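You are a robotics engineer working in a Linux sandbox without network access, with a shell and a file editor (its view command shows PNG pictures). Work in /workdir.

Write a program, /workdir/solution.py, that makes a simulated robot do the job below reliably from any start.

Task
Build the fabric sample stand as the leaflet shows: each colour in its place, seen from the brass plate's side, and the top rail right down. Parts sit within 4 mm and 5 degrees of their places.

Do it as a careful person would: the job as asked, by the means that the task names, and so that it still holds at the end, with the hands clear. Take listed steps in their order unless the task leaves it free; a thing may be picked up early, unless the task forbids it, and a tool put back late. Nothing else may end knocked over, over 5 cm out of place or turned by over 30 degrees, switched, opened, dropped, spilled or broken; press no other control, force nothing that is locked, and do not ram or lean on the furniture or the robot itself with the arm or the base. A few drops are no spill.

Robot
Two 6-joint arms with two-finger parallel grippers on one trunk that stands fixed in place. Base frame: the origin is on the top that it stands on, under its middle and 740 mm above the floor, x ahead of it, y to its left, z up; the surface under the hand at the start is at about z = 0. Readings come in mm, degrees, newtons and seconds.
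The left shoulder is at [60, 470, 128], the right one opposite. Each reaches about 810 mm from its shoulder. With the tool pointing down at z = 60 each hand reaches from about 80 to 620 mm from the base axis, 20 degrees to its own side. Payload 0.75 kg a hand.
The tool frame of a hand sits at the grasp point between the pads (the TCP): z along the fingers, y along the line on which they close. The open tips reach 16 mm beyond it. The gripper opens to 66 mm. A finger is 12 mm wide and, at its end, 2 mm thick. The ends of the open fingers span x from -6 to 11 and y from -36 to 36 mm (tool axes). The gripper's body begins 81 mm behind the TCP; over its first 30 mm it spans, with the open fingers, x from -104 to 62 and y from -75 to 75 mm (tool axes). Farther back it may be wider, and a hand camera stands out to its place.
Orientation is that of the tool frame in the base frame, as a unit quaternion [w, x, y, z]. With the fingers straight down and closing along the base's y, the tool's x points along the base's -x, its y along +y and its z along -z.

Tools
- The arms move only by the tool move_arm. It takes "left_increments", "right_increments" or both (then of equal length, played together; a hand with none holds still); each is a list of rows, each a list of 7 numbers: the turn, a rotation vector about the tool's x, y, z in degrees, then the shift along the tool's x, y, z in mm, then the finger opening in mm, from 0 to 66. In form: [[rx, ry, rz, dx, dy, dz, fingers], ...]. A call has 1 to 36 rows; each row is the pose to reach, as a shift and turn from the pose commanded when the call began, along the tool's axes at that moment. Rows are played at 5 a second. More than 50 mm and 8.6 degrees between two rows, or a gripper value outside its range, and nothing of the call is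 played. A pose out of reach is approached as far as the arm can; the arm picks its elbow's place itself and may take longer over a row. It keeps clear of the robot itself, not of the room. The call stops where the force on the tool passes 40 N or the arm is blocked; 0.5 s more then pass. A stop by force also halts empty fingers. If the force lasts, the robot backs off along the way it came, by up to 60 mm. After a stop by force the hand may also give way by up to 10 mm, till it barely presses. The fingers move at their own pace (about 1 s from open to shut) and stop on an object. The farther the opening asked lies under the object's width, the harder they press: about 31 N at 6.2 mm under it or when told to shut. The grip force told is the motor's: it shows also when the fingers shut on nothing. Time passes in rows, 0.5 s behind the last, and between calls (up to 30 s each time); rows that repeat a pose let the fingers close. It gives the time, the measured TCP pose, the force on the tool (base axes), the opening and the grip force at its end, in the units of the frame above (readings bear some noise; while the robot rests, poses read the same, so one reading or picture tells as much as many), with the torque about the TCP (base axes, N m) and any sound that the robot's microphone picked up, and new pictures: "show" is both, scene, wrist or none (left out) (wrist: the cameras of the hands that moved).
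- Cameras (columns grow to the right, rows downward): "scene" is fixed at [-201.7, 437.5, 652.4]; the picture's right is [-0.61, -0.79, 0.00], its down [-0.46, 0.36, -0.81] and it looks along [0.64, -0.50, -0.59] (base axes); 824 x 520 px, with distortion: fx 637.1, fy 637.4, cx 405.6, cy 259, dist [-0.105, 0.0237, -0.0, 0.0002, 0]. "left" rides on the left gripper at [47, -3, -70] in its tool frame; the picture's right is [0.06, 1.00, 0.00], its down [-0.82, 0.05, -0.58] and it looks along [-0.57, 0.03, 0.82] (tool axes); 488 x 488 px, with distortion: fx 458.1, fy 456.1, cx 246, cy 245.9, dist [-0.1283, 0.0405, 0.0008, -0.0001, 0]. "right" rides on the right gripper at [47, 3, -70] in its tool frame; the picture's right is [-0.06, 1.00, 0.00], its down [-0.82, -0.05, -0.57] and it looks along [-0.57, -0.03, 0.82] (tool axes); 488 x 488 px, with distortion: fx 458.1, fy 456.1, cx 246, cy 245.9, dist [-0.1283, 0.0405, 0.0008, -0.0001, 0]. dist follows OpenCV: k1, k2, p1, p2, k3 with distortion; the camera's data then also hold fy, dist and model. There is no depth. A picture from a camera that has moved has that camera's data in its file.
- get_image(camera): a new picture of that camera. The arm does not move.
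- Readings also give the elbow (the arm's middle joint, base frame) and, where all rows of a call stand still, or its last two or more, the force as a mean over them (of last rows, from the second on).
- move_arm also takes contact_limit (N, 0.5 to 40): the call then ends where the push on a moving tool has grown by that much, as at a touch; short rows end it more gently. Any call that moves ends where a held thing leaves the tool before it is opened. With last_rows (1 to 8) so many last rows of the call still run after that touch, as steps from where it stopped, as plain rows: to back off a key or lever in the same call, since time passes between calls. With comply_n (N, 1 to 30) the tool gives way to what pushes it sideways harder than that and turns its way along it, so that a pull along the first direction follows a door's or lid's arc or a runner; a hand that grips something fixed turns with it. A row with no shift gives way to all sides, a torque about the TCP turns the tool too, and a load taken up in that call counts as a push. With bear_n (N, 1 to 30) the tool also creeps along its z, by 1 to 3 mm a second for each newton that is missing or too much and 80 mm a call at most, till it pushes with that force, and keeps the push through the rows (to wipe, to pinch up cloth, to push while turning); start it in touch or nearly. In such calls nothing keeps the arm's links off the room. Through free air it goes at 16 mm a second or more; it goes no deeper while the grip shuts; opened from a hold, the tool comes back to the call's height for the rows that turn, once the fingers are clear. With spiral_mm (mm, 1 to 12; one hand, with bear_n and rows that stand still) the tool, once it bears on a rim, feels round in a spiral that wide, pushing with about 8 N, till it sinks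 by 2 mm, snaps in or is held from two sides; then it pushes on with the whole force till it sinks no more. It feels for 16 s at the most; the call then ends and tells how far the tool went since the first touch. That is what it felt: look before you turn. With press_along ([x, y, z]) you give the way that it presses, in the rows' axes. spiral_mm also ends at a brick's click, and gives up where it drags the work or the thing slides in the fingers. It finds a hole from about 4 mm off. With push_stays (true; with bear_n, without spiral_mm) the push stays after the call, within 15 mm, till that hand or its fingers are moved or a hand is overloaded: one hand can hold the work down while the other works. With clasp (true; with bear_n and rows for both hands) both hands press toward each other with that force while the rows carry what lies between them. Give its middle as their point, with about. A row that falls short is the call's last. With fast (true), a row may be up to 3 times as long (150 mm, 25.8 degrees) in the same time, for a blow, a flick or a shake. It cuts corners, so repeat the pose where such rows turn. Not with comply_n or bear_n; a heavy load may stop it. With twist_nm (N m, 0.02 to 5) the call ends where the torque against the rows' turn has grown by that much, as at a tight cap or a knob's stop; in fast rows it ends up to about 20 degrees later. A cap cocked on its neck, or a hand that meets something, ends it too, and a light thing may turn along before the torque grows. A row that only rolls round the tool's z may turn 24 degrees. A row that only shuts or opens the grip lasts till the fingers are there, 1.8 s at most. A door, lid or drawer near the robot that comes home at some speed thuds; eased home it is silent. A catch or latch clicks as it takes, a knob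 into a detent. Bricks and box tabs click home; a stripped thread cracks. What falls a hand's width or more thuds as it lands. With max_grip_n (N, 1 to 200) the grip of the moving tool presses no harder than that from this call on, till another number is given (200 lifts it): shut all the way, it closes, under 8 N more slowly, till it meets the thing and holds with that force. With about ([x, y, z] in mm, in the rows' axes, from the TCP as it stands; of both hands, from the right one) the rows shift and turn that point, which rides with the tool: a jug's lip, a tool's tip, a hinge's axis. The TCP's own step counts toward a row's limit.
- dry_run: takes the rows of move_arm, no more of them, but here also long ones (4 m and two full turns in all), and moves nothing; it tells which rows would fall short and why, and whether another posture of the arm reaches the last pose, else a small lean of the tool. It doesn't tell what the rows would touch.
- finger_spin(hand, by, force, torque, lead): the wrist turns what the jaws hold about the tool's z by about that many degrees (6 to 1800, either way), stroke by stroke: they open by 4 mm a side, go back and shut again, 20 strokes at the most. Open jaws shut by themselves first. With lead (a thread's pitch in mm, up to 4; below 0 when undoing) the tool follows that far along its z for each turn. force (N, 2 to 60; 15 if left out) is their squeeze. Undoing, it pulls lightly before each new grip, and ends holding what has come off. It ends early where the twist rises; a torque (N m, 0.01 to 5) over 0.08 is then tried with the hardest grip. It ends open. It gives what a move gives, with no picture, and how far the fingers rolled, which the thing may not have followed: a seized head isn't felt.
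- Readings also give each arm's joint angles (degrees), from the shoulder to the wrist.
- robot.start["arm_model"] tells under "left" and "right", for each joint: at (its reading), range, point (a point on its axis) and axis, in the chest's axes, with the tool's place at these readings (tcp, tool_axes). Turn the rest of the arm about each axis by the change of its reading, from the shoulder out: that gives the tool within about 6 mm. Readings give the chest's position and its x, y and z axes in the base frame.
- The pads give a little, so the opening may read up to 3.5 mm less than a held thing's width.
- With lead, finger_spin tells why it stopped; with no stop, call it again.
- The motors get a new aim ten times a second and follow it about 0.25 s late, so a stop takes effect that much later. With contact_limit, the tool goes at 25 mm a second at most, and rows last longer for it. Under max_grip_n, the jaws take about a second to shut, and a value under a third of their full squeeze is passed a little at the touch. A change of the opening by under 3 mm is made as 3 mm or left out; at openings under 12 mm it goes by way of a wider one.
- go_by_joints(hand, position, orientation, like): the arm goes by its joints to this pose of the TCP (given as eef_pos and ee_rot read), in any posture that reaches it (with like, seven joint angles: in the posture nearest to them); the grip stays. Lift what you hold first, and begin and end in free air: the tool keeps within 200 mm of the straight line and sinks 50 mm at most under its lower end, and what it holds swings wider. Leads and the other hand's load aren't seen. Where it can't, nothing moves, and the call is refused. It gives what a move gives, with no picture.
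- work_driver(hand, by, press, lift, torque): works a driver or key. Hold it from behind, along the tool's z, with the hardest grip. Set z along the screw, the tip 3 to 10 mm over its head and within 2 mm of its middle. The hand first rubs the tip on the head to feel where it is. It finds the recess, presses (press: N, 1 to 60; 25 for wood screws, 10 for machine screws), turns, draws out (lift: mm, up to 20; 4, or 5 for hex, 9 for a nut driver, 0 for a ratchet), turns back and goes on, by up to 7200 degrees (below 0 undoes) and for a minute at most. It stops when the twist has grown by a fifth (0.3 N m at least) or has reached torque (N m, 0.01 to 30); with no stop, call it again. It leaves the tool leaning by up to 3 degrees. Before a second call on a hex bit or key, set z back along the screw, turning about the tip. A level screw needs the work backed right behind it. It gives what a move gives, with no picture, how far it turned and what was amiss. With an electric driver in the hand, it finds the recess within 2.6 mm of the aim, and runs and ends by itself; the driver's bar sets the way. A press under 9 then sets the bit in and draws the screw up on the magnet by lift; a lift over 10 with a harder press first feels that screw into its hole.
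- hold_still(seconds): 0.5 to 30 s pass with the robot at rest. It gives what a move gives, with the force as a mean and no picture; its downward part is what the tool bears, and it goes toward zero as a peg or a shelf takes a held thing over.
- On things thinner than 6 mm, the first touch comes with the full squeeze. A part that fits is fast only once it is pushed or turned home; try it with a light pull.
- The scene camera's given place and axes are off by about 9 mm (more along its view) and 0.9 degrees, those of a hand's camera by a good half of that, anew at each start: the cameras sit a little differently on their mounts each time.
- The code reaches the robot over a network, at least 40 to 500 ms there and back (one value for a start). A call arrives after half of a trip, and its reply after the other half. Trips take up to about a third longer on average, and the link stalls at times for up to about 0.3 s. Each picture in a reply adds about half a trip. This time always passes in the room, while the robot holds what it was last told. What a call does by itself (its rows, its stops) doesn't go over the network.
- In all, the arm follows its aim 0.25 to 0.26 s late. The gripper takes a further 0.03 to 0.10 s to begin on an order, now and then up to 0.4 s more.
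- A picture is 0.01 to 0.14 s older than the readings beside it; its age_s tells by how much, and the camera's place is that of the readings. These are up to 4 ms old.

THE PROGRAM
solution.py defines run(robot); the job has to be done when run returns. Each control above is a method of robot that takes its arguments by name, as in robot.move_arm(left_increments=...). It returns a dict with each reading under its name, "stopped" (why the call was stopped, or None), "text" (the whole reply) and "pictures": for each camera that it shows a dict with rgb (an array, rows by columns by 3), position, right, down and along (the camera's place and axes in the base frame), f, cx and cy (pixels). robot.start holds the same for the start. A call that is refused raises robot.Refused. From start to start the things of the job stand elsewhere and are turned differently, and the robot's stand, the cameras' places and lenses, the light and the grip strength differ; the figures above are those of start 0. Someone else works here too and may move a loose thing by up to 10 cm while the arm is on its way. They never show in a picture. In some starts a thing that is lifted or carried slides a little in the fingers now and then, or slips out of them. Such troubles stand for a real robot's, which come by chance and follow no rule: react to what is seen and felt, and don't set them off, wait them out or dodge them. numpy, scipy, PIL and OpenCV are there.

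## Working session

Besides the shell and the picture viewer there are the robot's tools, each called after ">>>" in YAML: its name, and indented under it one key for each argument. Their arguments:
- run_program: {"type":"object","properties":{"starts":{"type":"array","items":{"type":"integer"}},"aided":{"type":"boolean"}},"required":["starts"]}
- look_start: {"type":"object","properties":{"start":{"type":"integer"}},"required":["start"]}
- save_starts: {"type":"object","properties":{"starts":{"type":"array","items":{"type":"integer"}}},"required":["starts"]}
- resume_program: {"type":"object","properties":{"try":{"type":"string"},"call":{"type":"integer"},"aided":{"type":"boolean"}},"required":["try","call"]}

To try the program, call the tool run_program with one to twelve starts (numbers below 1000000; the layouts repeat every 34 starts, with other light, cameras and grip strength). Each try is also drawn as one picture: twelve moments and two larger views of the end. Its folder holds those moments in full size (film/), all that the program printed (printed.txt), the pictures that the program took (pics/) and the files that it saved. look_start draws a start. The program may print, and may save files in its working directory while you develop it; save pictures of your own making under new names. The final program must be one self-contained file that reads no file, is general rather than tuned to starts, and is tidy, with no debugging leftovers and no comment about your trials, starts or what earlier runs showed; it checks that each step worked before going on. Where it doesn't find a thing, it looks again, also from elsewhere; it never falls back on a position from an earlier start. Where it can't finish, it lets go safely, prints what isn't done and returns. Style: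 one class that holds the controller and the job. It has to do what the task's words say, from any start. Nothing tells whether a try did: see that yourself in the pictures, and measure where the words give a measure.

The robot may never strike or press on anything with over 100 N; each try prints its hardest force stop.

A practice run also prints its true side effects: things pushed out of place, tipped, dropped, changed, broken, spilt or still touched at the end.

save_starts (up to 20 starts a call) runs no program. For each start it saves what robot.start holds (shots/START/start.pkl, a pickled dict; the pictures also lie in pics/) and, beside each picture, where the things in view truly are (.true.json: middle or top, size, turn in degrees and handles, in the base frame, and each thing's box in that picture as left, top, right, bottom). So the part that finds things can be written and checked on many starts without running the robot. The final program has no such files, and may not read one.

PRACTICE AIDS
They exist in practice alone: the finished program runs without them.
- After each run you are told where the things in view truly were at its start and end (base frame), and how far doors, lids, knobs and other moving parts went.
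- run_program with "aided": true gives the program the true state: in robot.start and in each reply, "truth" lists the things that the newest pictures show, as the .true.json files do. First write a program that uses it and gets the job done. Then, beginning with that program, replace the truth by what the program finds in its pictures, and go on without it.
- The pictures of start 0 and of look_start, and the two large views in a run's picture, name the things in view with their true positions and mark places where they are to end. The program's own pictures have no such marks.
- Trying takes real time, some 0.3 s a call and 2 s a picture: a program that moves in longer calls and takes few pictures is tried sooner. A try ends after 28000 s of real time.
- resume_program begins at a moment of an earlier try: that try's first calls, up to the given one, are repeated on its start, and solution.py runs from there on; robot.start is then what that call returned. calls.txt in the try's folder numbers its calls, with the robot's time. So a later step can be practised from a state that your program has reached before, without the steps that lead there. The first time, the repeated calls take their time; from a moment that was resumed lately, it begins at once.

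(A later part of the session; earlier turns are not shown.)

>>> run_program:
  starts: [336,337,338,339,340,341,342,343,344,345,346,347]

```text
start 336: the program ran to its end; ended at 1531 s after 581 calls; force stops 0; side effects: none; picture: runs/052_start336/film.png
truly, at the start (base frame, mm): grooved post middle [504.0, 320.0, 81.0], turned -82.0 degrees; grooved post middle [511.0, 273.0, 81.0], turned -82.0 degrees; grooved post middle [518.0, 225.0, 81.0], turned -82.0 degrees; grooved post middle [525.0, 178.0, 81.0], turned -82.0 degrees; grooved post middle [532.0, 130.0, 81.0], turned -82.0 degrees; fabric tile middle [217.0, -365.0, 34.0], turned -79.0 degrees; fabric tile middle [225.0, 230.0, 34.0], turned -126.0 degrees; fabric tile middle [147.0, 286.0, 34.0], turned -126.0 degrees; fabric tile middle [311.0, -347.0, 34.0], turned -79.0 degrees; fabric tile middle [263.0, 202.0, 34.0], turned -126.0 degrees; fabric tile middle [264.0, -356.0, 34.0], turned -79.0 degrees; fabric tile middle [170.0, -374.0, 34.0], turned -79.0 degrees; fabric tile middle [186.0, 258.0, 34.0], turned -126.0 degrees; top rail middle [443.0, -309.0, 10.0], turned -96.0 degrees; model vase middle [313.0, 522.0, 19.0], turned -90.0 degrees; model drawer middle [390.0, 513.0, 10.0], turned -90.0 degrees
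truly, at the end (base frame, mm): grooved post middle [335.0, -186.0, 85.0], turned -90.0 degrees; grooved post middle [335.0, -117.0, 85.0], turned -90.0 degrees; grooved post middle [335.0, -49.0, 85.0], turned -90.0 degrees; grooved post middle [335.0, 18.0, 85.0], turned -89.0 degrees; grooved post middle [335.0, 86.0, 85.0], turned -90.0 degrees; fabric tile middle [335.0, 52.0, 62.0], turned -90.0 degrees; fabric tile middle [335.0, -16.0, 62.0], turned -90.0 degrees; fabric tile middle [335.0, -83.0, 62.0], turned -90.0 degrees; fabric tile middle [336.0, -152.0, 62.0], turned -90.0 degrees; fabric tile middle [335.0, 52.0, 119.0], turned -89.0 degrees; fabric tile middle [335.0, -16.0, 119.0], turned -90.0 degrees; fabric tile middle [335.0, -83.0, 119.0], turned 90.0 degrees; fabric tile middle [335.0, -151.0, 119.0], turned -90.0 degrees; top rail middle [336.0, -49.0, 159.0], turned -90.0 degrees; tile holder middle [240.0, -361.0, 10.0], turned -79.0 degrees; model vase middle [313.0, 522.0, 19.0], turned -90.0 degrees
The stand is built.

start 337: the program ran to its end; ended at 1526 s after 556 calls; force stops 0; side effects: none; picture: runs/052_start337/film.png
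truly, at the start (base frame, mm): grooved post middle [483.0, 338.0, 81.0], turned -71.0 degrees; grooved post middle [499.0, 293.0, 81.0], turned -71.0 degrees; grooved post middle [515.0, 248.0, 81.0], turned -71.0 degrees; grooved post middle [530.0, 202.0, 81.0], turned -71.0 degrees; grooved post middle [546.0, 157.0, 81.0], turned -71.0 degrees; fabric tile middle [207.0, -350.0, 34.0], turned -86.0 degrees; fabric tile middle [298.0, 232.0, 34.0], turned -104.0 degrees; fabric tile middle [205.0, 255.0, 34.0], turned -104.0 degrees; fabric tile middle [303.0, -343.0, 34.0], turned -86.0 degrees; fabric tile middle [345.0, 221.0, 34.0], turned -104.0 degrees; fabric tile middle [255.0, -347.0, 34.0], turned -86.0 degrees; fabric tile middle [159.0, -354.0, 34.0], turned -86.0 degrees; fabric tile middle [251.0, 244.0, 34.0], turned -104.0 degrees; top rail middle [464.0, -138.0, 10.0], turned -83.0 degrees; model vase middle [313.0, 522.0, 19.0], turned -90.0 degrees; model drawer middle [390.0, 513.0, 10.0], turned -90.0 degrees
truly, at the end (base frame, mm): grooved post middle [335.0, -186.0, 85.0], turned -90.0 degrees; grooved post middle [335.0, -118.0, 85.0], turned -89.0 degrees; grooved post middle [335.0, -50.0, 85.0], turned -90.0 degrees; grooved post middle [335.0, 18.0, 85.0], turned -90.0 degrees; grooved post middle [335.0, 86.0, 85.0], turned -90.0 degrees; fabric tile middle [336.0, 52.0, 62.0], turned -90.0 degrees; fabric tile middle [335.0, -16.0, 62.0], turned -90.0 degrees; fabric tile middle [335.0, -84.0, 62.0], turned -90.0 degrees; fabric tile middle [335.0, -152.0, 62.0], turned -89.0 degrees; fabric tile middle [335.0, 52.0, 119.0], turned -90.0 degrees; fabric tile middle [335.0, -16.0, 119.0], turned -90.0 degrees; fabric tile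 middle [335.0, -83.0, 119.0], turned -90.0 degrees; fabric tile middle [335.0, -152.0, 119.0], turned -90.0 degrees; top rail middle [335.0, -49.0, 159.0], turned -90.0 degrees; tile holder middle [231.0, -349.0, 10.0], turned -86.0 degrees; model vase middle [313.0, 522.0, 19.0], turned -90.0 degrees
The stand is built.

start 338: the program ran to its end; ended at 1478 s after 579 calls; force stops 0; side effects: none; picture: runs/052_start338/film.png
truly, at the start (base frame, mm): grooved post middle [438.0, 376.0, 81.0], turned -76.0 degrees; grooved post middle [449.0, 330.0, 81.0], turned -76.0 degrees; grooved post middle [461.0, 283.0, 81.0], turned -76.0 degrees; grooved post middle [472.0, 236.0, 81.0], turned -76.0 degrees; grooved post middle [484.0, 190.0, 81.0], turned -76.0 degrees; fabric tile middle [199.0, -281.0, 34.0], turned -63.0 degrees; fabric tile middle [222.0, 254.0, 34.0], turned -85.0 degrees; fabric tile middle [127.0, 245.0, 34.0], turned -85.0 degrees; fabric tile middle [285.0, -238.0, 34.0], turned -63.0 degrees; fabric tile middle [270.0, 258.0, 34.0], turned -85.0 degrees; fabric tile middle [242.0, -260.0, 34.0], turned -63.0 degrees; fabric tile middle [156.0, -302.0, 34.0], turned -63.0 degrees; fabric tile middle [174.0, 249.0, 34.0], turned -85.0 degrees; top rail middle [391.0, -83.0, 10.0], turned -94.0 degrees; model vase middle [263.0, 572.0, 19.0], turned -90.0 degrees; model drawer middle [340.0, 563.0, 10.0], turned -90.0 degrees
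truly, at the end (base frame, mm): grooved post middle [285.0, -136.0, 85.0], turned -90.0 degrees; grooved post middle [285.0, -68.0, 85.0], turned -90.0 degrees; grooved post middle [285.0, 0.0, 85.0], turned -90.0 degrees; grooved post middle [285.0, 68.0, 85.0], turned -90.0 degrees; grooved post middle [285.0, 136.0, 85.0], turned -90.0 degrees; fabric tile middle [285.0, 102.0, 62.0], turned -91.0 degrees; fabric tile middle [285.0, 34.0, 62.0], turned -90.0 degrees; fabric tile middle [285.0, -33.0, 62.0], turned -90.0 degrees; fabric tile middle [285.0, -102.0, 62.0], turned -90.0 degrees; fabric tile middle [285.0, 102.0, 119.0], turned -91.0 degrees; fabric tile middle [285.0, 35.0, 119.0], turned -90.0 degrees; fabric tile middle [285.0, -34.0, 119.0], turned -90.0 degrees; fabric tile middle [286.0, -102.0, 119.0], turned -90.0 degrees; top rail middle [286.0, 1.0, 159.0], turned -90.0 degrees; tile holder middle [221.0, -270.0, 10.0], turned -64.0 degrees; tile holder middle [198.0, 252.0, 10.0], turned -85.0 degrees
The stand is built.

start 339: the program ran to its end; ended at 1406 s after 541 calls; force stops 0; side effects: none; picture: runs/052_start339/film.png
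truly, at the start (base frame, mm): grooved post middle [513.0, 313.0, 81.0], turned -84.0 degrees; grooved post middle [518.0, 265.0, 81.0], turned -84.0 degrees; grooved post middle [523.0, 218.0, 81.0], turned -84.0 degrees; grooved post middle [529.0, 170.0, 81.0], turned -84.0 degrees; grooved post middle [534.0, 122.0, 81.0], turned -84.0 degrees; fabric tile middle [266.0, -312.0, 34.0], turned -82.0 degrees; fabric tile middle [307.0, 223.0, 34.0], turned -109.0 degrees; fabric tile middle [216.0, 254.0, 34.0], turned -109.0 degrees; fabric tile middle [361.0, -299.0, 34.0], turned -82.0 degrees; fabric tile middle [353.0, 208.0, 34.0], turned -109.0 degrees; fabric tile middle [314.0, -305.0, 34.0], turned -82.0 degrees; fabric tile middle [219.0, -319.0, 34.0], turned -82.0 degrees; fabric tile middle [262.0, 239.0, 34.0], turned -109.0 degrees; top rail middle [460.0, -178.0, 10.0], turned -78.0 degrees; tile holder middle [290.0, -309.0, 10.0], turned -82.0 degrees; tile holder middle [285.0, 231.0, 10.0], turned -109.0 degrees
truly, at the end (base frame, mm): grooved post middle [335.0, -185.0, 85.0], turned -90.0 degrees; grooved post middle [335.0, -118.0, 85.0], turned -90.0 degrees; grooved post middle [335.0, -50.0, 85.0], turned -90.0 degrees; grooved post middle [335.0, 18.0, 85.0], turned -90.0 degrees; grooved post middle [335.0, 86.0, 85.0], turned -90.0 degrees; fabric tile middle [335.0, 52.0, 62.0], turned -90.0 degrees; fabric tile middle [335.0, -16.0, 62.0], turned -90.0 degrees; fabric tile middle [335.0, -84.0, 62.0], turned -90.0 degrees; fabric tile middle [336.0, -152.0, 62.0], turned -90.0 degrees; fabric tile middle [335.0, 52.0, 119.0], turned -90.0 degrees; fabric tile middle [335.0, -15.0, 119.0], turned -90.0 degrees; fabric tile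 middle [335.0, -83.0, 119.0], turned -90.0 degrees; fabric tile middle [335.0, -151.0, 119.0], turned -90.0 degrees; top rail middle [336.0, -48.0, 159.0], turned -90.0 degrees; tile holder middle [291.0, -309.0, 10.0], turned -82.0 degrees; model vase middle [313.0, 522.0, 19.0], turned -90.0 degrees
The stand is built.

start 340: the program ran to its end; ended at 1853 s after 772 calls; force stops 0; side effects: none; picture: runs/052_start340/film.png
truly, at the start (base frame, mm): grooved post middle [587.0, 254.0, 81.0], turned -115.0 degrees; grooved post middle [567.0, 210.0, 81.0], turned -115.0 degrees; grooved post middle [547.0, 166.0, 81.0], turned -115.0 degrees; grooved post middle [527.0, 123.0, 81.0], turned -115.0 degrees; grooved post middle [507.0, 79.0, 81.0], turned -115.0 degrees; fabric tile middle [305.0, -394.0, 34.0], turned -111.0 degrees; fabric tile middle [375.0, 188.0, 34.0], turned -105.0 degrees; fabric tile middle [283.0, 214.0, 34.0], turned -105.0 degrees; fabric tile middle [395.0, -428.0, 34.0], turned -111.0 degrees; fabric tile middle [422.0, 176.0, 34.0], turned -105.0 degrees; fabric tile middle [350.0, -411.0, 34.0], turned -111.0 degrees; fabric tile middle [260.0, -377.0, 34.0], turned -111.0 degrees; fabric tile middle [329.0, 201.0, 34.0], turned -105.0 degrees; top rail middle [468.0, -136.0, 10.0], turned 85.0 degrees; sample stand base middle [335.0, -100.0, 17.0], turned -90.0 degrees; tile holder middle [352.0, 195.0, 10.0], turned -105.0 degrees
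truly, at the end (base frame, mm): grooved post middle [335.0, -235.0, 85.0], turned -90.0 degrees; grooved post middle [335.0, -168.0, 85.0], turned -90.0 degrees; grooved post middle [335.0, -100.0, 85.0], turned -90.0 degrees; grooved post middle [335.0, -32.0, 85.0], turned -90.0 degrees; grooved post middle [335.0, 36.0, 85.0], turned -90.0 degrees; fabric tile middle [335.0, 2.0, 62.0], turned -90.0 degrees; fabric tile middle [335.0, -66.0, 62.0], turned -90.0 degrees; fabric tile middle [335.0, -134.0, 62.0], turned -90.0 degrees; fabric tile middle [335.0, -202.0, 62.0], turned -90.0 degrees; fabric tile middle [335.0, 2.0, 119.0], turned -90.0 degrees; fabric tile middle [335.0, -65.0, 119.0], turned -90.0 degrees; fabric tile middle [335.0, -133.0, 119.0], turned -89.0 degrees; fabric tile middle [335.0, -201.0, 119.0], turned -90.0 degrees; top rail middle [336.0, -98.0, 159.0], turned 90.0 degrees; model vase middle [313.0, 472.0, 19.0], turned -90.0 degrees; tile holder middle [327.0, -403.0, 10.0], turned -111.0 degrees
The stand is built.

start 341: the program ran to its end; ended at 1724 s after 709 calls; force stops 0; side effects: none; picture: runs/052_start341/film.png
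truly, at the start (base frame, mm): grooved post middle [578.0, 267.0, 81.0], turned -112.0 degrees; grooved post middle [559.0, 222.0, 81.0], turned -112.0 degrees; grooved post middle [541.0, 178.0, 81.0], turned -112.0 degrees; grooved post middle [523.0, 134.0, 81.0], turned -112.0 degrees; grooved post middle [505.0, 89.0, 81.0], turned -112.0 degrees; fabric tile middle [211.0, -354.0, 34.0], turned -100.0 degrees; fabric tile middle [276.0, 145.0, 34.0], turned -88.0 degrees; fabric tile middle [180.0, 142.0, 34.0], turned -88.0 degrees; fabric tile middle [305.0, -370.0, 34.0], turned -100.0 degrees; fabric tile middle [324.0, 146.0, 34.0], turned -88.0 degrees; fabric tile middle [258.0, -362.0, 34.0], turned -100.0 degrees; fabric tile middle [163.0, -346.0, 34.0], turned -100.0 degrees; fabric tile middle [228.0, 144.0, 34.0], turned -88.0 degrees; top rail middle [451.0, -226.0, 10.0], turned -87.0 degrees; sample stand base middle [335.0, -100.0, 17.0], turned -90.0 degrees; tile holder middle [252.0, 144.0, 10.0], turned -88.0 degrees
truly, at the end (base frame, mm): grooved post middle [335.0, -235.0, 85.0], turned -90.0 degrees; grooved post middle [335.0, -168.0, 85.0], turned -90.0 degrees; grooved post middle [335.0, -100.0, 85.0], turned -90.0 degrees; grooved post middle [335.0, -32.0, 85.0], turned -90.0 degrees; grooved post middle [335.0, 36.0, 85.0], turned -90.0 degrees; fabric tile middle [335.0, 2.0, 62.0], turned -90.0 degrees; fabric tile middle [335.0, -66.0, 62.0], turned -90.0 degrees; fabric tile middle [336.0, -133.0, 62.0], turned -90.0 degrees; fabric tile middle [336.0, -202.0, 62.0], turned -90.0 degrees; fabric tile middle [335.0, 2.0, 119.0], turned -90.0 degrees; fabric tile middle [335.0, -65.0, 119.0], turned -90.0 degrees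; fabric tile middle [336.0, -133.0, 119.0], turned -90.0 degrees; fabric tile middle [336.0, -202.0, 119.0], turned -90.0 degrees; top rail middle [336.0, -99.0, 159.0], turned -90.0 degrees; tile holder middle [234.0, -358.0, 10.0], turned -100.0 degrees; model vase middle [313.0, 472.0, 19.0], turned -90.0 degrees
The stand is built.

start 342: the program ran to its end; ended at 1649 s after 680 calls; force stops 0; side effects: none; picture: runs/052_start342/film.png
truly, at the start (base frame, mm): grooved post middle [509.0, 309.0, 81.0], turned -79.0 degrees; grooved post middle [518.0, 262.0, 81.0], turned -79.0 degrees; grooved post middle [527.0, 214.0, 81.0], turned -79.0 degrees; grooved post middle [536.0, 167.0, 81.0], turned -79.0 degrees; grooved post middle [545.0, 120.0, 81.0], turned -79.0 degrees; fabric tile middle [282.0, -296.0, 34.0], turned -90.0 degrees; fabric tile middle [309.0, 240.0, 34.0], turned -66.0 degrees; fabric tile middle [221.0, 202.0, 34.0], turned -66.0 degrees; fabric tile middle [378.0, -295.0, 34.0], turned -90.0 degrees; fabric tile middle [353.0, 259.0, 34.0], turned -66.0 degrees; fabric tile middle [330.0, -295.0, 34.0], turned -90.0 degrees; fabric tile middle [234.0, -296.0, 34.0], turned -90.0 degrees; fabric tile middle [265.0, 221.0, 34.0], turned -66.0 degrees; top rail middle [453.0, -282.0, 10.0], turned -97.0 degrees; tile holder middle [306.0, -296.0, 10.0], turned -90.0 degrees; tile holder middle [287.0, 231.0, 10.0], turned -66.0 degrees
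truly, at the end (base frame, mm): grooved post middle [335.0, -187.0, 85.0], turned -90.0 degrees; grooved post middle [335.0, -118.0, 85.0], turned -90.0 degrees; grooved post middle [335.0, -50.0, 85.0], turned -90.0 degrees; grooved post middle [335.0, 18.0, 85.0], turned -90.0 degrees; grooved post middle [335.0, 86.0, 85.0], turned -90.0 degrees; fabric tile middle [335.0, 52.0, 62.0], turned -90.0 degrees; fabric tile middle [335.0, -16.0, 62.0], turned -90.0 degrees; fabric tile middle [335.0, -84.0, 62.0], turned -90.0 degrees; fabric tile middle [335.0, -151.0, 62.0], turned -90.0 degrees; fabric tile middle [335.0, 52.0, 119.0], turned -90.0 degrees; fabric tile middle [335.0, -16.0, 119.0], turned -90.0 degrees; fabric tile middle [335.0, -83.0, 119.0], turned -90.0 degrees; fabric tile middle [335.0, -151.0, 119.0], turned -90.0 degrees; top rail middle [335.0, -50.0, 159.0], turned -90.0 degrees; tile holder middle [303.0, -296.0, 10.0], turned -90.0 degrees; model vase middle [313.0, 522.0, 19.0], turned -90.0 degrees
The stand is built.

start 343: the program ran to its end; ended at 1629 s after 567 calls; force stops 0; side effects: none; picture: runs/052_start343/film.png
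truly, at the start (base frame, mm): grooved post middle [477.0, 391.0, 81.0], turned -96.0 degrees; grooved post middle [472.0, 344.0, 81.0], turned -96.0 degrees; grooved post middle [468.0, 296.0, 81.0], turned -96.0 degrees; grooved post middle [463.0, 248.0, 81.0], turned -96.0 degrees; grooved post middle [458.0, 200.0, 81.0], turned -96.0 degrees; fabric tile middle [259.0, -265.0, 34.0], turned -123.0 degrees; fabric tile middle [284.0, 239.0, 34.0], turned -95.0 degrees; fabric tile middle [188.0, 248.0, 34.0], turned -95.0 degrees; fabric tile middle [340.0, -317.0, 34.0], turned -123.0 degrees; fabric tile middle [332.0, 235.0, 34.0], turned -95.0 degrees; fabric tile middle [299.0, -291.0, 34.0], turned -123.0 degrees; fabric tile middle [219.0, -239.0, 34.0], turned -123.0 degrees; fabric tile middle [236.0, 243.0, 34.0], turned -95.0 degrees; top rail middle [424.0, -185.0, 10.0], turned -93.0 degrees; tile holder middle [279.0, -278.0, 10.0], turned -123.0 degrees; model drawer middle [340.0, 563.0, 10.0], turned -90.0 degrees
truly, at the end (base frame, mm): grooved post middle [285.0, -136.0, 85.0], turned -90.0 degrees; grooved post middle [285.0, -68.0, 85.0], turned -90.0 degrees; grooved post middle [285.0, 0.0, 85.0], turned -90.0 degrees; grooved post middle [285.0, 68.0, 85.0], turned -90.0 degrees; grooved post middle [285.0, 136.0, 85.0], turned -90.0 degrees; fabric tile middle [286.0, 103.0, 62.0], turned -90.0 degrees; fabric tile middle [285.0, 34.0, 62.0], turned -90.0 degrees; fabric tile middle [285.0, -34.0, 62.0], turned -90.0 degrees; fabric tile middle [285.0, -102.0, 62.0], turned -90.0 degrees; fabric tile middle [285.0, 103.0, 119.0], turned -90.0 degrees; fabric tile middle [285.0, 35.0, 119.0], turned -90.0 degrees; fabric tile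 middle [285.0, -33.0, 119.0], turned -90.0 degrees; fabric tile middle [286.0, -102.0, 119.0], turned -90.0 degrees; top rail middle [286.0, 2.0, 159.0], turned -90.0 degrees; tile holder middle [276.0, -276.0, 10.0], turned -123.0 degrees; tile holder middle [261.0, 241.0, 10.0], turned -95.0 degrees
The stand is built.

start 344: the program ran to its end; ended at 1516 s after 601 calls; force stops 0; side effects: none; picture: runs/052_start344/film.png
truly, at the start (base frame, mm): grooved post middle [550.0, 263.0, 81.0], turned -98.0 degrees; grooved post middle [543.0, 215.0, 81.0], turned -98.0 degrees; grooved post middle [537.0, 168.0, 81.0], turned -98.0 degrees; grooved post middle [530.0, 120.0, 81.0], turned -98.0 degrees; grooved post middle [524.0, 73.0, 81.0], turned -98.0 degrees; fabric tile middle [265.0, -335.0, 34.0], turned -97.0 degrees; fabric tile middle [328.0, 158.0, 34.0], turned -113.0 degrees; fabric tile middle [240.0, 196.0, 34.0], turned -113.0 degrees; fabric tile middle [360.0, -346.0, 34.0], turned -97.0 degrees; fabric tile middle [372.0, 139.0, 34.0], turned -113.0 degrees; fabric tile middle [313.0, -341.0, 34.0], turned -97.0 degrees; fabric tile middle [217.0, -330.0, 34.0], turned -97.0 degrees; fabric tile middle [284.0, 177.0, 34.0], turned -113.0 degrees; top rail middle [466.0, -249.0, 10.0], turned -91.0 degrees; sample stand base middle [335.0, -100.0, 17.0], turned -90.0 degrees; model drawer middle [390.0, 463.0, 10.0], turned -90.0 degrees
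truly, at the end (base frame, mm): grooved post middle [335.0, -236.0, 85.0], turned -90.0 degrees; grooved post middle [335.0, -168.0, 85.0], turned -90.0 degrees; grooved post middle [335.0, -100.0, 85.0], turned -90.0 degrees; grooved post middle [335.0, -32.0, 85.0], turned -90.0 degrees; grooved post middle [335.0, 36.0, 85.0], turned -90.0 degrees; fabric tile middle [335.0, 2.0, 62.0], turned -90.0 degrees; fabric tile middle [335.0, -66.0, 62.0], turned -90.0 degrees; fabric tile middle [335.0, -134.0, 62.0], turned -90.0 degrees; fabric tile middle [335.0, -202.0, 62.0], turned -90.0 degrees; fabric tile middle [335.0, 2.0, 119.0], turned -90.0 degrees; fabric tile middle [335.0, -65.0, 119.0], turned -90.0 degrees; fabric tile middle [335.0, -134.0, 119.0], turned -89.0 degrees; fabric tile middle [335.0, -202.0, 119.0], turned -91.0 degrees; top rail middle [335.0, -99.0, 159.0], turned -90.0 degrees; tile holder middle [287.0, -338.0, 10.0], turned -96.0 degrees; model drawer middle [390.0, 535.0, 10.0], turned -90.0 degrees
The stand is built.

start 345: the program ran to its end; ended at 1598 s after 562 calls; force stops 0; side effects: none; picture: runs/052_start345/film.png
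truly, at the start (base frame, mm): grooved post middle [475.0, 322.0, 81.0], turned -85.0 degrees; grooved post middle [479.0, 274.0, 81.0], turned -85.0 degrees; grooved post middle [483.0, 226.0, 81.0], turned -85.0 degrees; grooved post middle [487.0, 178.0, 81.0], turned -85.0 degrees; grooved post middle [491.0, 130.0, 81.0], turned -85.0 degrees; fabric tile middle [233.0, -319.0, 34.0], turned -114.0 degrees; fabric tile middle [255.0, 218.0, 34.0], turned -116.0 degrees; fabric tile middle [169.0, 260.0, 34.0], turned -116.0 degrees; fabric tile middle [320.0, -358.0, 34.0], turned -114.0 degrees; fabric tile middle [298.0, 197.0, 34.0], turned -116.0 degrees; fabric tile middle [277.0, -338.0, 34.0], turned -114.0 degrees; fabric tile middle [189.0, -299.0, 34.0], turned -114.0 degrees; fabric tile middle [212.0, 239.0, 34.0], turned -116.0 degrees; top rail middle [478.0, -161.0, 10.0], turned -90.0 degrees; model vase middle [313.0, 522.0, 19.0], turned -90.0 degrees; model drawer middle [390.0, 513.0, 10.0], turned -90.0 degrees
truly, at the end (base frame, mm): grooved post middle [335.0, -186.0, 85.0], turned -90.0 degrees; grooved post middle [335.0, -118.0, 85.0], turned -90.0 degrees; grooved post middle [335.0, -50.0, 85.0], turned -90.0 degrees; grooved post middle [335.0, 18.0, 85.0], turned -90.0 degrees; grooved post middle [335.0, 86.0, 85.0], turned -89.0 degrees; fabric tile middle [336.0, 52.0, 62.0], turned -90.0 degrees; fabric tile middle [336.0, -16.0, 62.0], turned -90.0 degrees; fabric tile middle [336.0, -84.0, 62.0], turned -90.0 degrees; fabric tile middle [335.0, -151.0, 62.0], turned -90.0 degrees; fabric tile middle [335.0, 52.0, 119.0], turned -89.0 degrees; fabric tile middle [335.0, -16.0, 119.0], turned -89.0 degrees; fabric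 tile middle [336.0, -83.0, 119.0], turned -90.0 degrees; fabric tile middle [335.0, -152.0, 119.0], turned -90.0 degrees; top rail middle [336.0, -49.0, 159.0], turned -90.0 degrees; tile holder middle [251.0, -327.0, 10.0], turned -115.0 degrees; model vase middle [313.0, 522.0, 19.0], turned -90.0 degrees
The stand is built.

start 346: the program ran to its end; ended at 1596 s after 618 calls; force stops 0; side effects: none; picture: runs/052_start346/film.png
truly, at the start (base frame, mm): grooved post middle [475.0, 336.0, 81.0], turned -78.0 degrees; grooved post middle [485.0, 289.0, 81.0], turned -78.0 degrees; grooved post middle [495.0, 242.0, 81.0], turned -78.0 degrees; grooved post middle [505.0, 195.0, 81.0], turned -78.0 degrees; grooved post middle [514.0, 148.0, 81.0], turned -78.0 degrees; fabric tile middle [259.0, -314.0, 34.0], turned -94.0 degrees; fabric tile middle [348.0, 238.0, 34.0], turned -88.0 degrees; fabric tile middle [252.0, 234.0, 34.0], turned -88.0 degrees; fabric tile middle [355.0, -320.0, 34.0], turned -94.0 degrees; fabric tile middle [396.0, 240.0, 34.0], turned -88.0 degrees; fabric tile middle [307.0, -317.0, 34.0], turned -94.0 degrees; fabric tile middle [211.0, -311.0, 34.0], turned -94.0 degrees; fabric tile middle [300.0, 236.0, 34.0], turned -88.0 degrees; top rail middle [445.0, -167.0, 10.0], turned -83.0 degrees; sample stand base middle [335.0, -50.0, 17.0], turned -90.0 degrees; model drawer middle [390.0, 513.0, 10.0], turned -90.0 degrees
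truly, at the end (base frame, mm): grooved post middle [335.0, -186.0, 85.0], turned -90.0 degrees; grooved post middle [335.0, -117.0, 85.0], turned -90.0 degrees; grooved post middle [335.0, -50.0, 85.0], turned -89.0 degrees; grooved post middle [335.0, 18.0, 85.0], turned -90.0 degrees; grooved post middle [335.0, 86.0, 85.0], turned -90.0 degrees; fabric tile middle [335.0, 52.0, 62.0], turned -90.0 degrees; fabric tile middle [335.0, -16.0, 62.0], turned -90.0 degrees; fabric tile middle [335.0, -84.0, 62.0], turned -90.0 degrees; fabric tile middle [335.0, -151.0, 62.0], turned -90.0 degrees; fabric tile middle [334.0, 53.0, 119.0], turned -90.0 degrees; fabric tile middle [335.0, -15.0, 119.0], turned -90.0 degrees; fabric tile middle [336.0, -83.0, 119.0], turned -89.0 degrees; fabric tile middle [336.0, -151.0, 119.0], turned -90.0 degrees; top rail middle [336.0, -48.0, 159.0], turned -90.0 degrees; tile holder middle [281.0, -315.0, 10.0], turned -93.0 degrees; tile holder middle [322.0, 237.0, 10.0], turned -87.0 degrees
The stand is built.

start 347: the program ran to its end; ended at 1688 s after 566 calls; force stops 0; side effects: none; picture: runs/052_start347/film.png
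truly, at the start (base frame, mm): grooved post middle [480.0, 360.0, 81.0], turned -84.0 degrees; grooved post middle [484.0, 313.0, 81.0], turned -84.0 degrees; grooved post middle [489.0, 265.0, 81.0], turned -84.0 degrees; grooved post middle [494.0, 217.0, 81.0], turned -84.0 degrees; grooved post middle [499.0, 169.0, 81.0], turned -84.0 degrees; fabric tile middle [262.0, -358.0, 34.0], turned -89.0 degrees; fabric tile middle [288.0, 187.0, 34.0], turned -88.0 degrees; fabric tile middle [192.0, 183.0, 34.0], turned -88.0 degrees; fabric tile middle [358.0, -357.0, 34.0], turned -89.0 degrees; fabric tile middle [336.0, 188.0, 34.0], turned -88.0 degrees; fabric tile middle [310.0, -358.0, 34.0], turned -89.0 degrees; fabric tile middle [214.0, -359.0, 34.0], turned -89.0 degrees; fabric tile middle [240.0, 185.0, 34.0], turned -88.0 degrees; top rail middle [460.0, -321.0, 10.0], turned -87.0 degrees; tile holder middle [286.0, -358.0, 10.0], turned -89.0 degrees; tile holder middle [264.0, 186.0, 10.0], turned -88.0 degrees
truly, at the end (base frame, mm): grooved post middle [335.0, -186.0, 85.0], turned -90.0 degrees; grooved post middle [335.0, -118.0, 85.0], turned -90.0 degrees; grooved post middle [335.0, -49.0, 85.0], turned -90.0 degrees; grooved post middle [335.0, 18.0, 85.0], turned -90.0 degrees; grooved post middle [335.0, 86.0, 85.0], turned -90.0 degrees; fabric tile middle [335.0, 52.0, 62.0], turned -90.0 degrees; fabric tile middle [335.0, -15.0, 62.0], turned -90.0 degrees; fabric tile middle [335.0, -83.0, 62.0], turned -89.0 degrees; fabric tile middle [335.0, -152.0, 62.0], turned -90.0 degrees; fabric tile middle [334.0, 53.0, 119.0], turned -90.0 degrees; fabric tile middle [335.0, -15.0, 119.0], turned -90.0 degrees; fabric tile middle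 [335.0, -83.0, 119.0], turned -90.0 degrees; fabric tile middle [335.0, -152.0, 119.0], turned -90.0 degrees; top rail middle [335.0, -49.0, 159.0], turned -90.0 degrees; tile holder middle [283.0, -358.0, 10.0], turned -89.0 degrees; model vase middle [313.0, 522.0, 19.0], turned -90.0 degrees
The stand is built.
```

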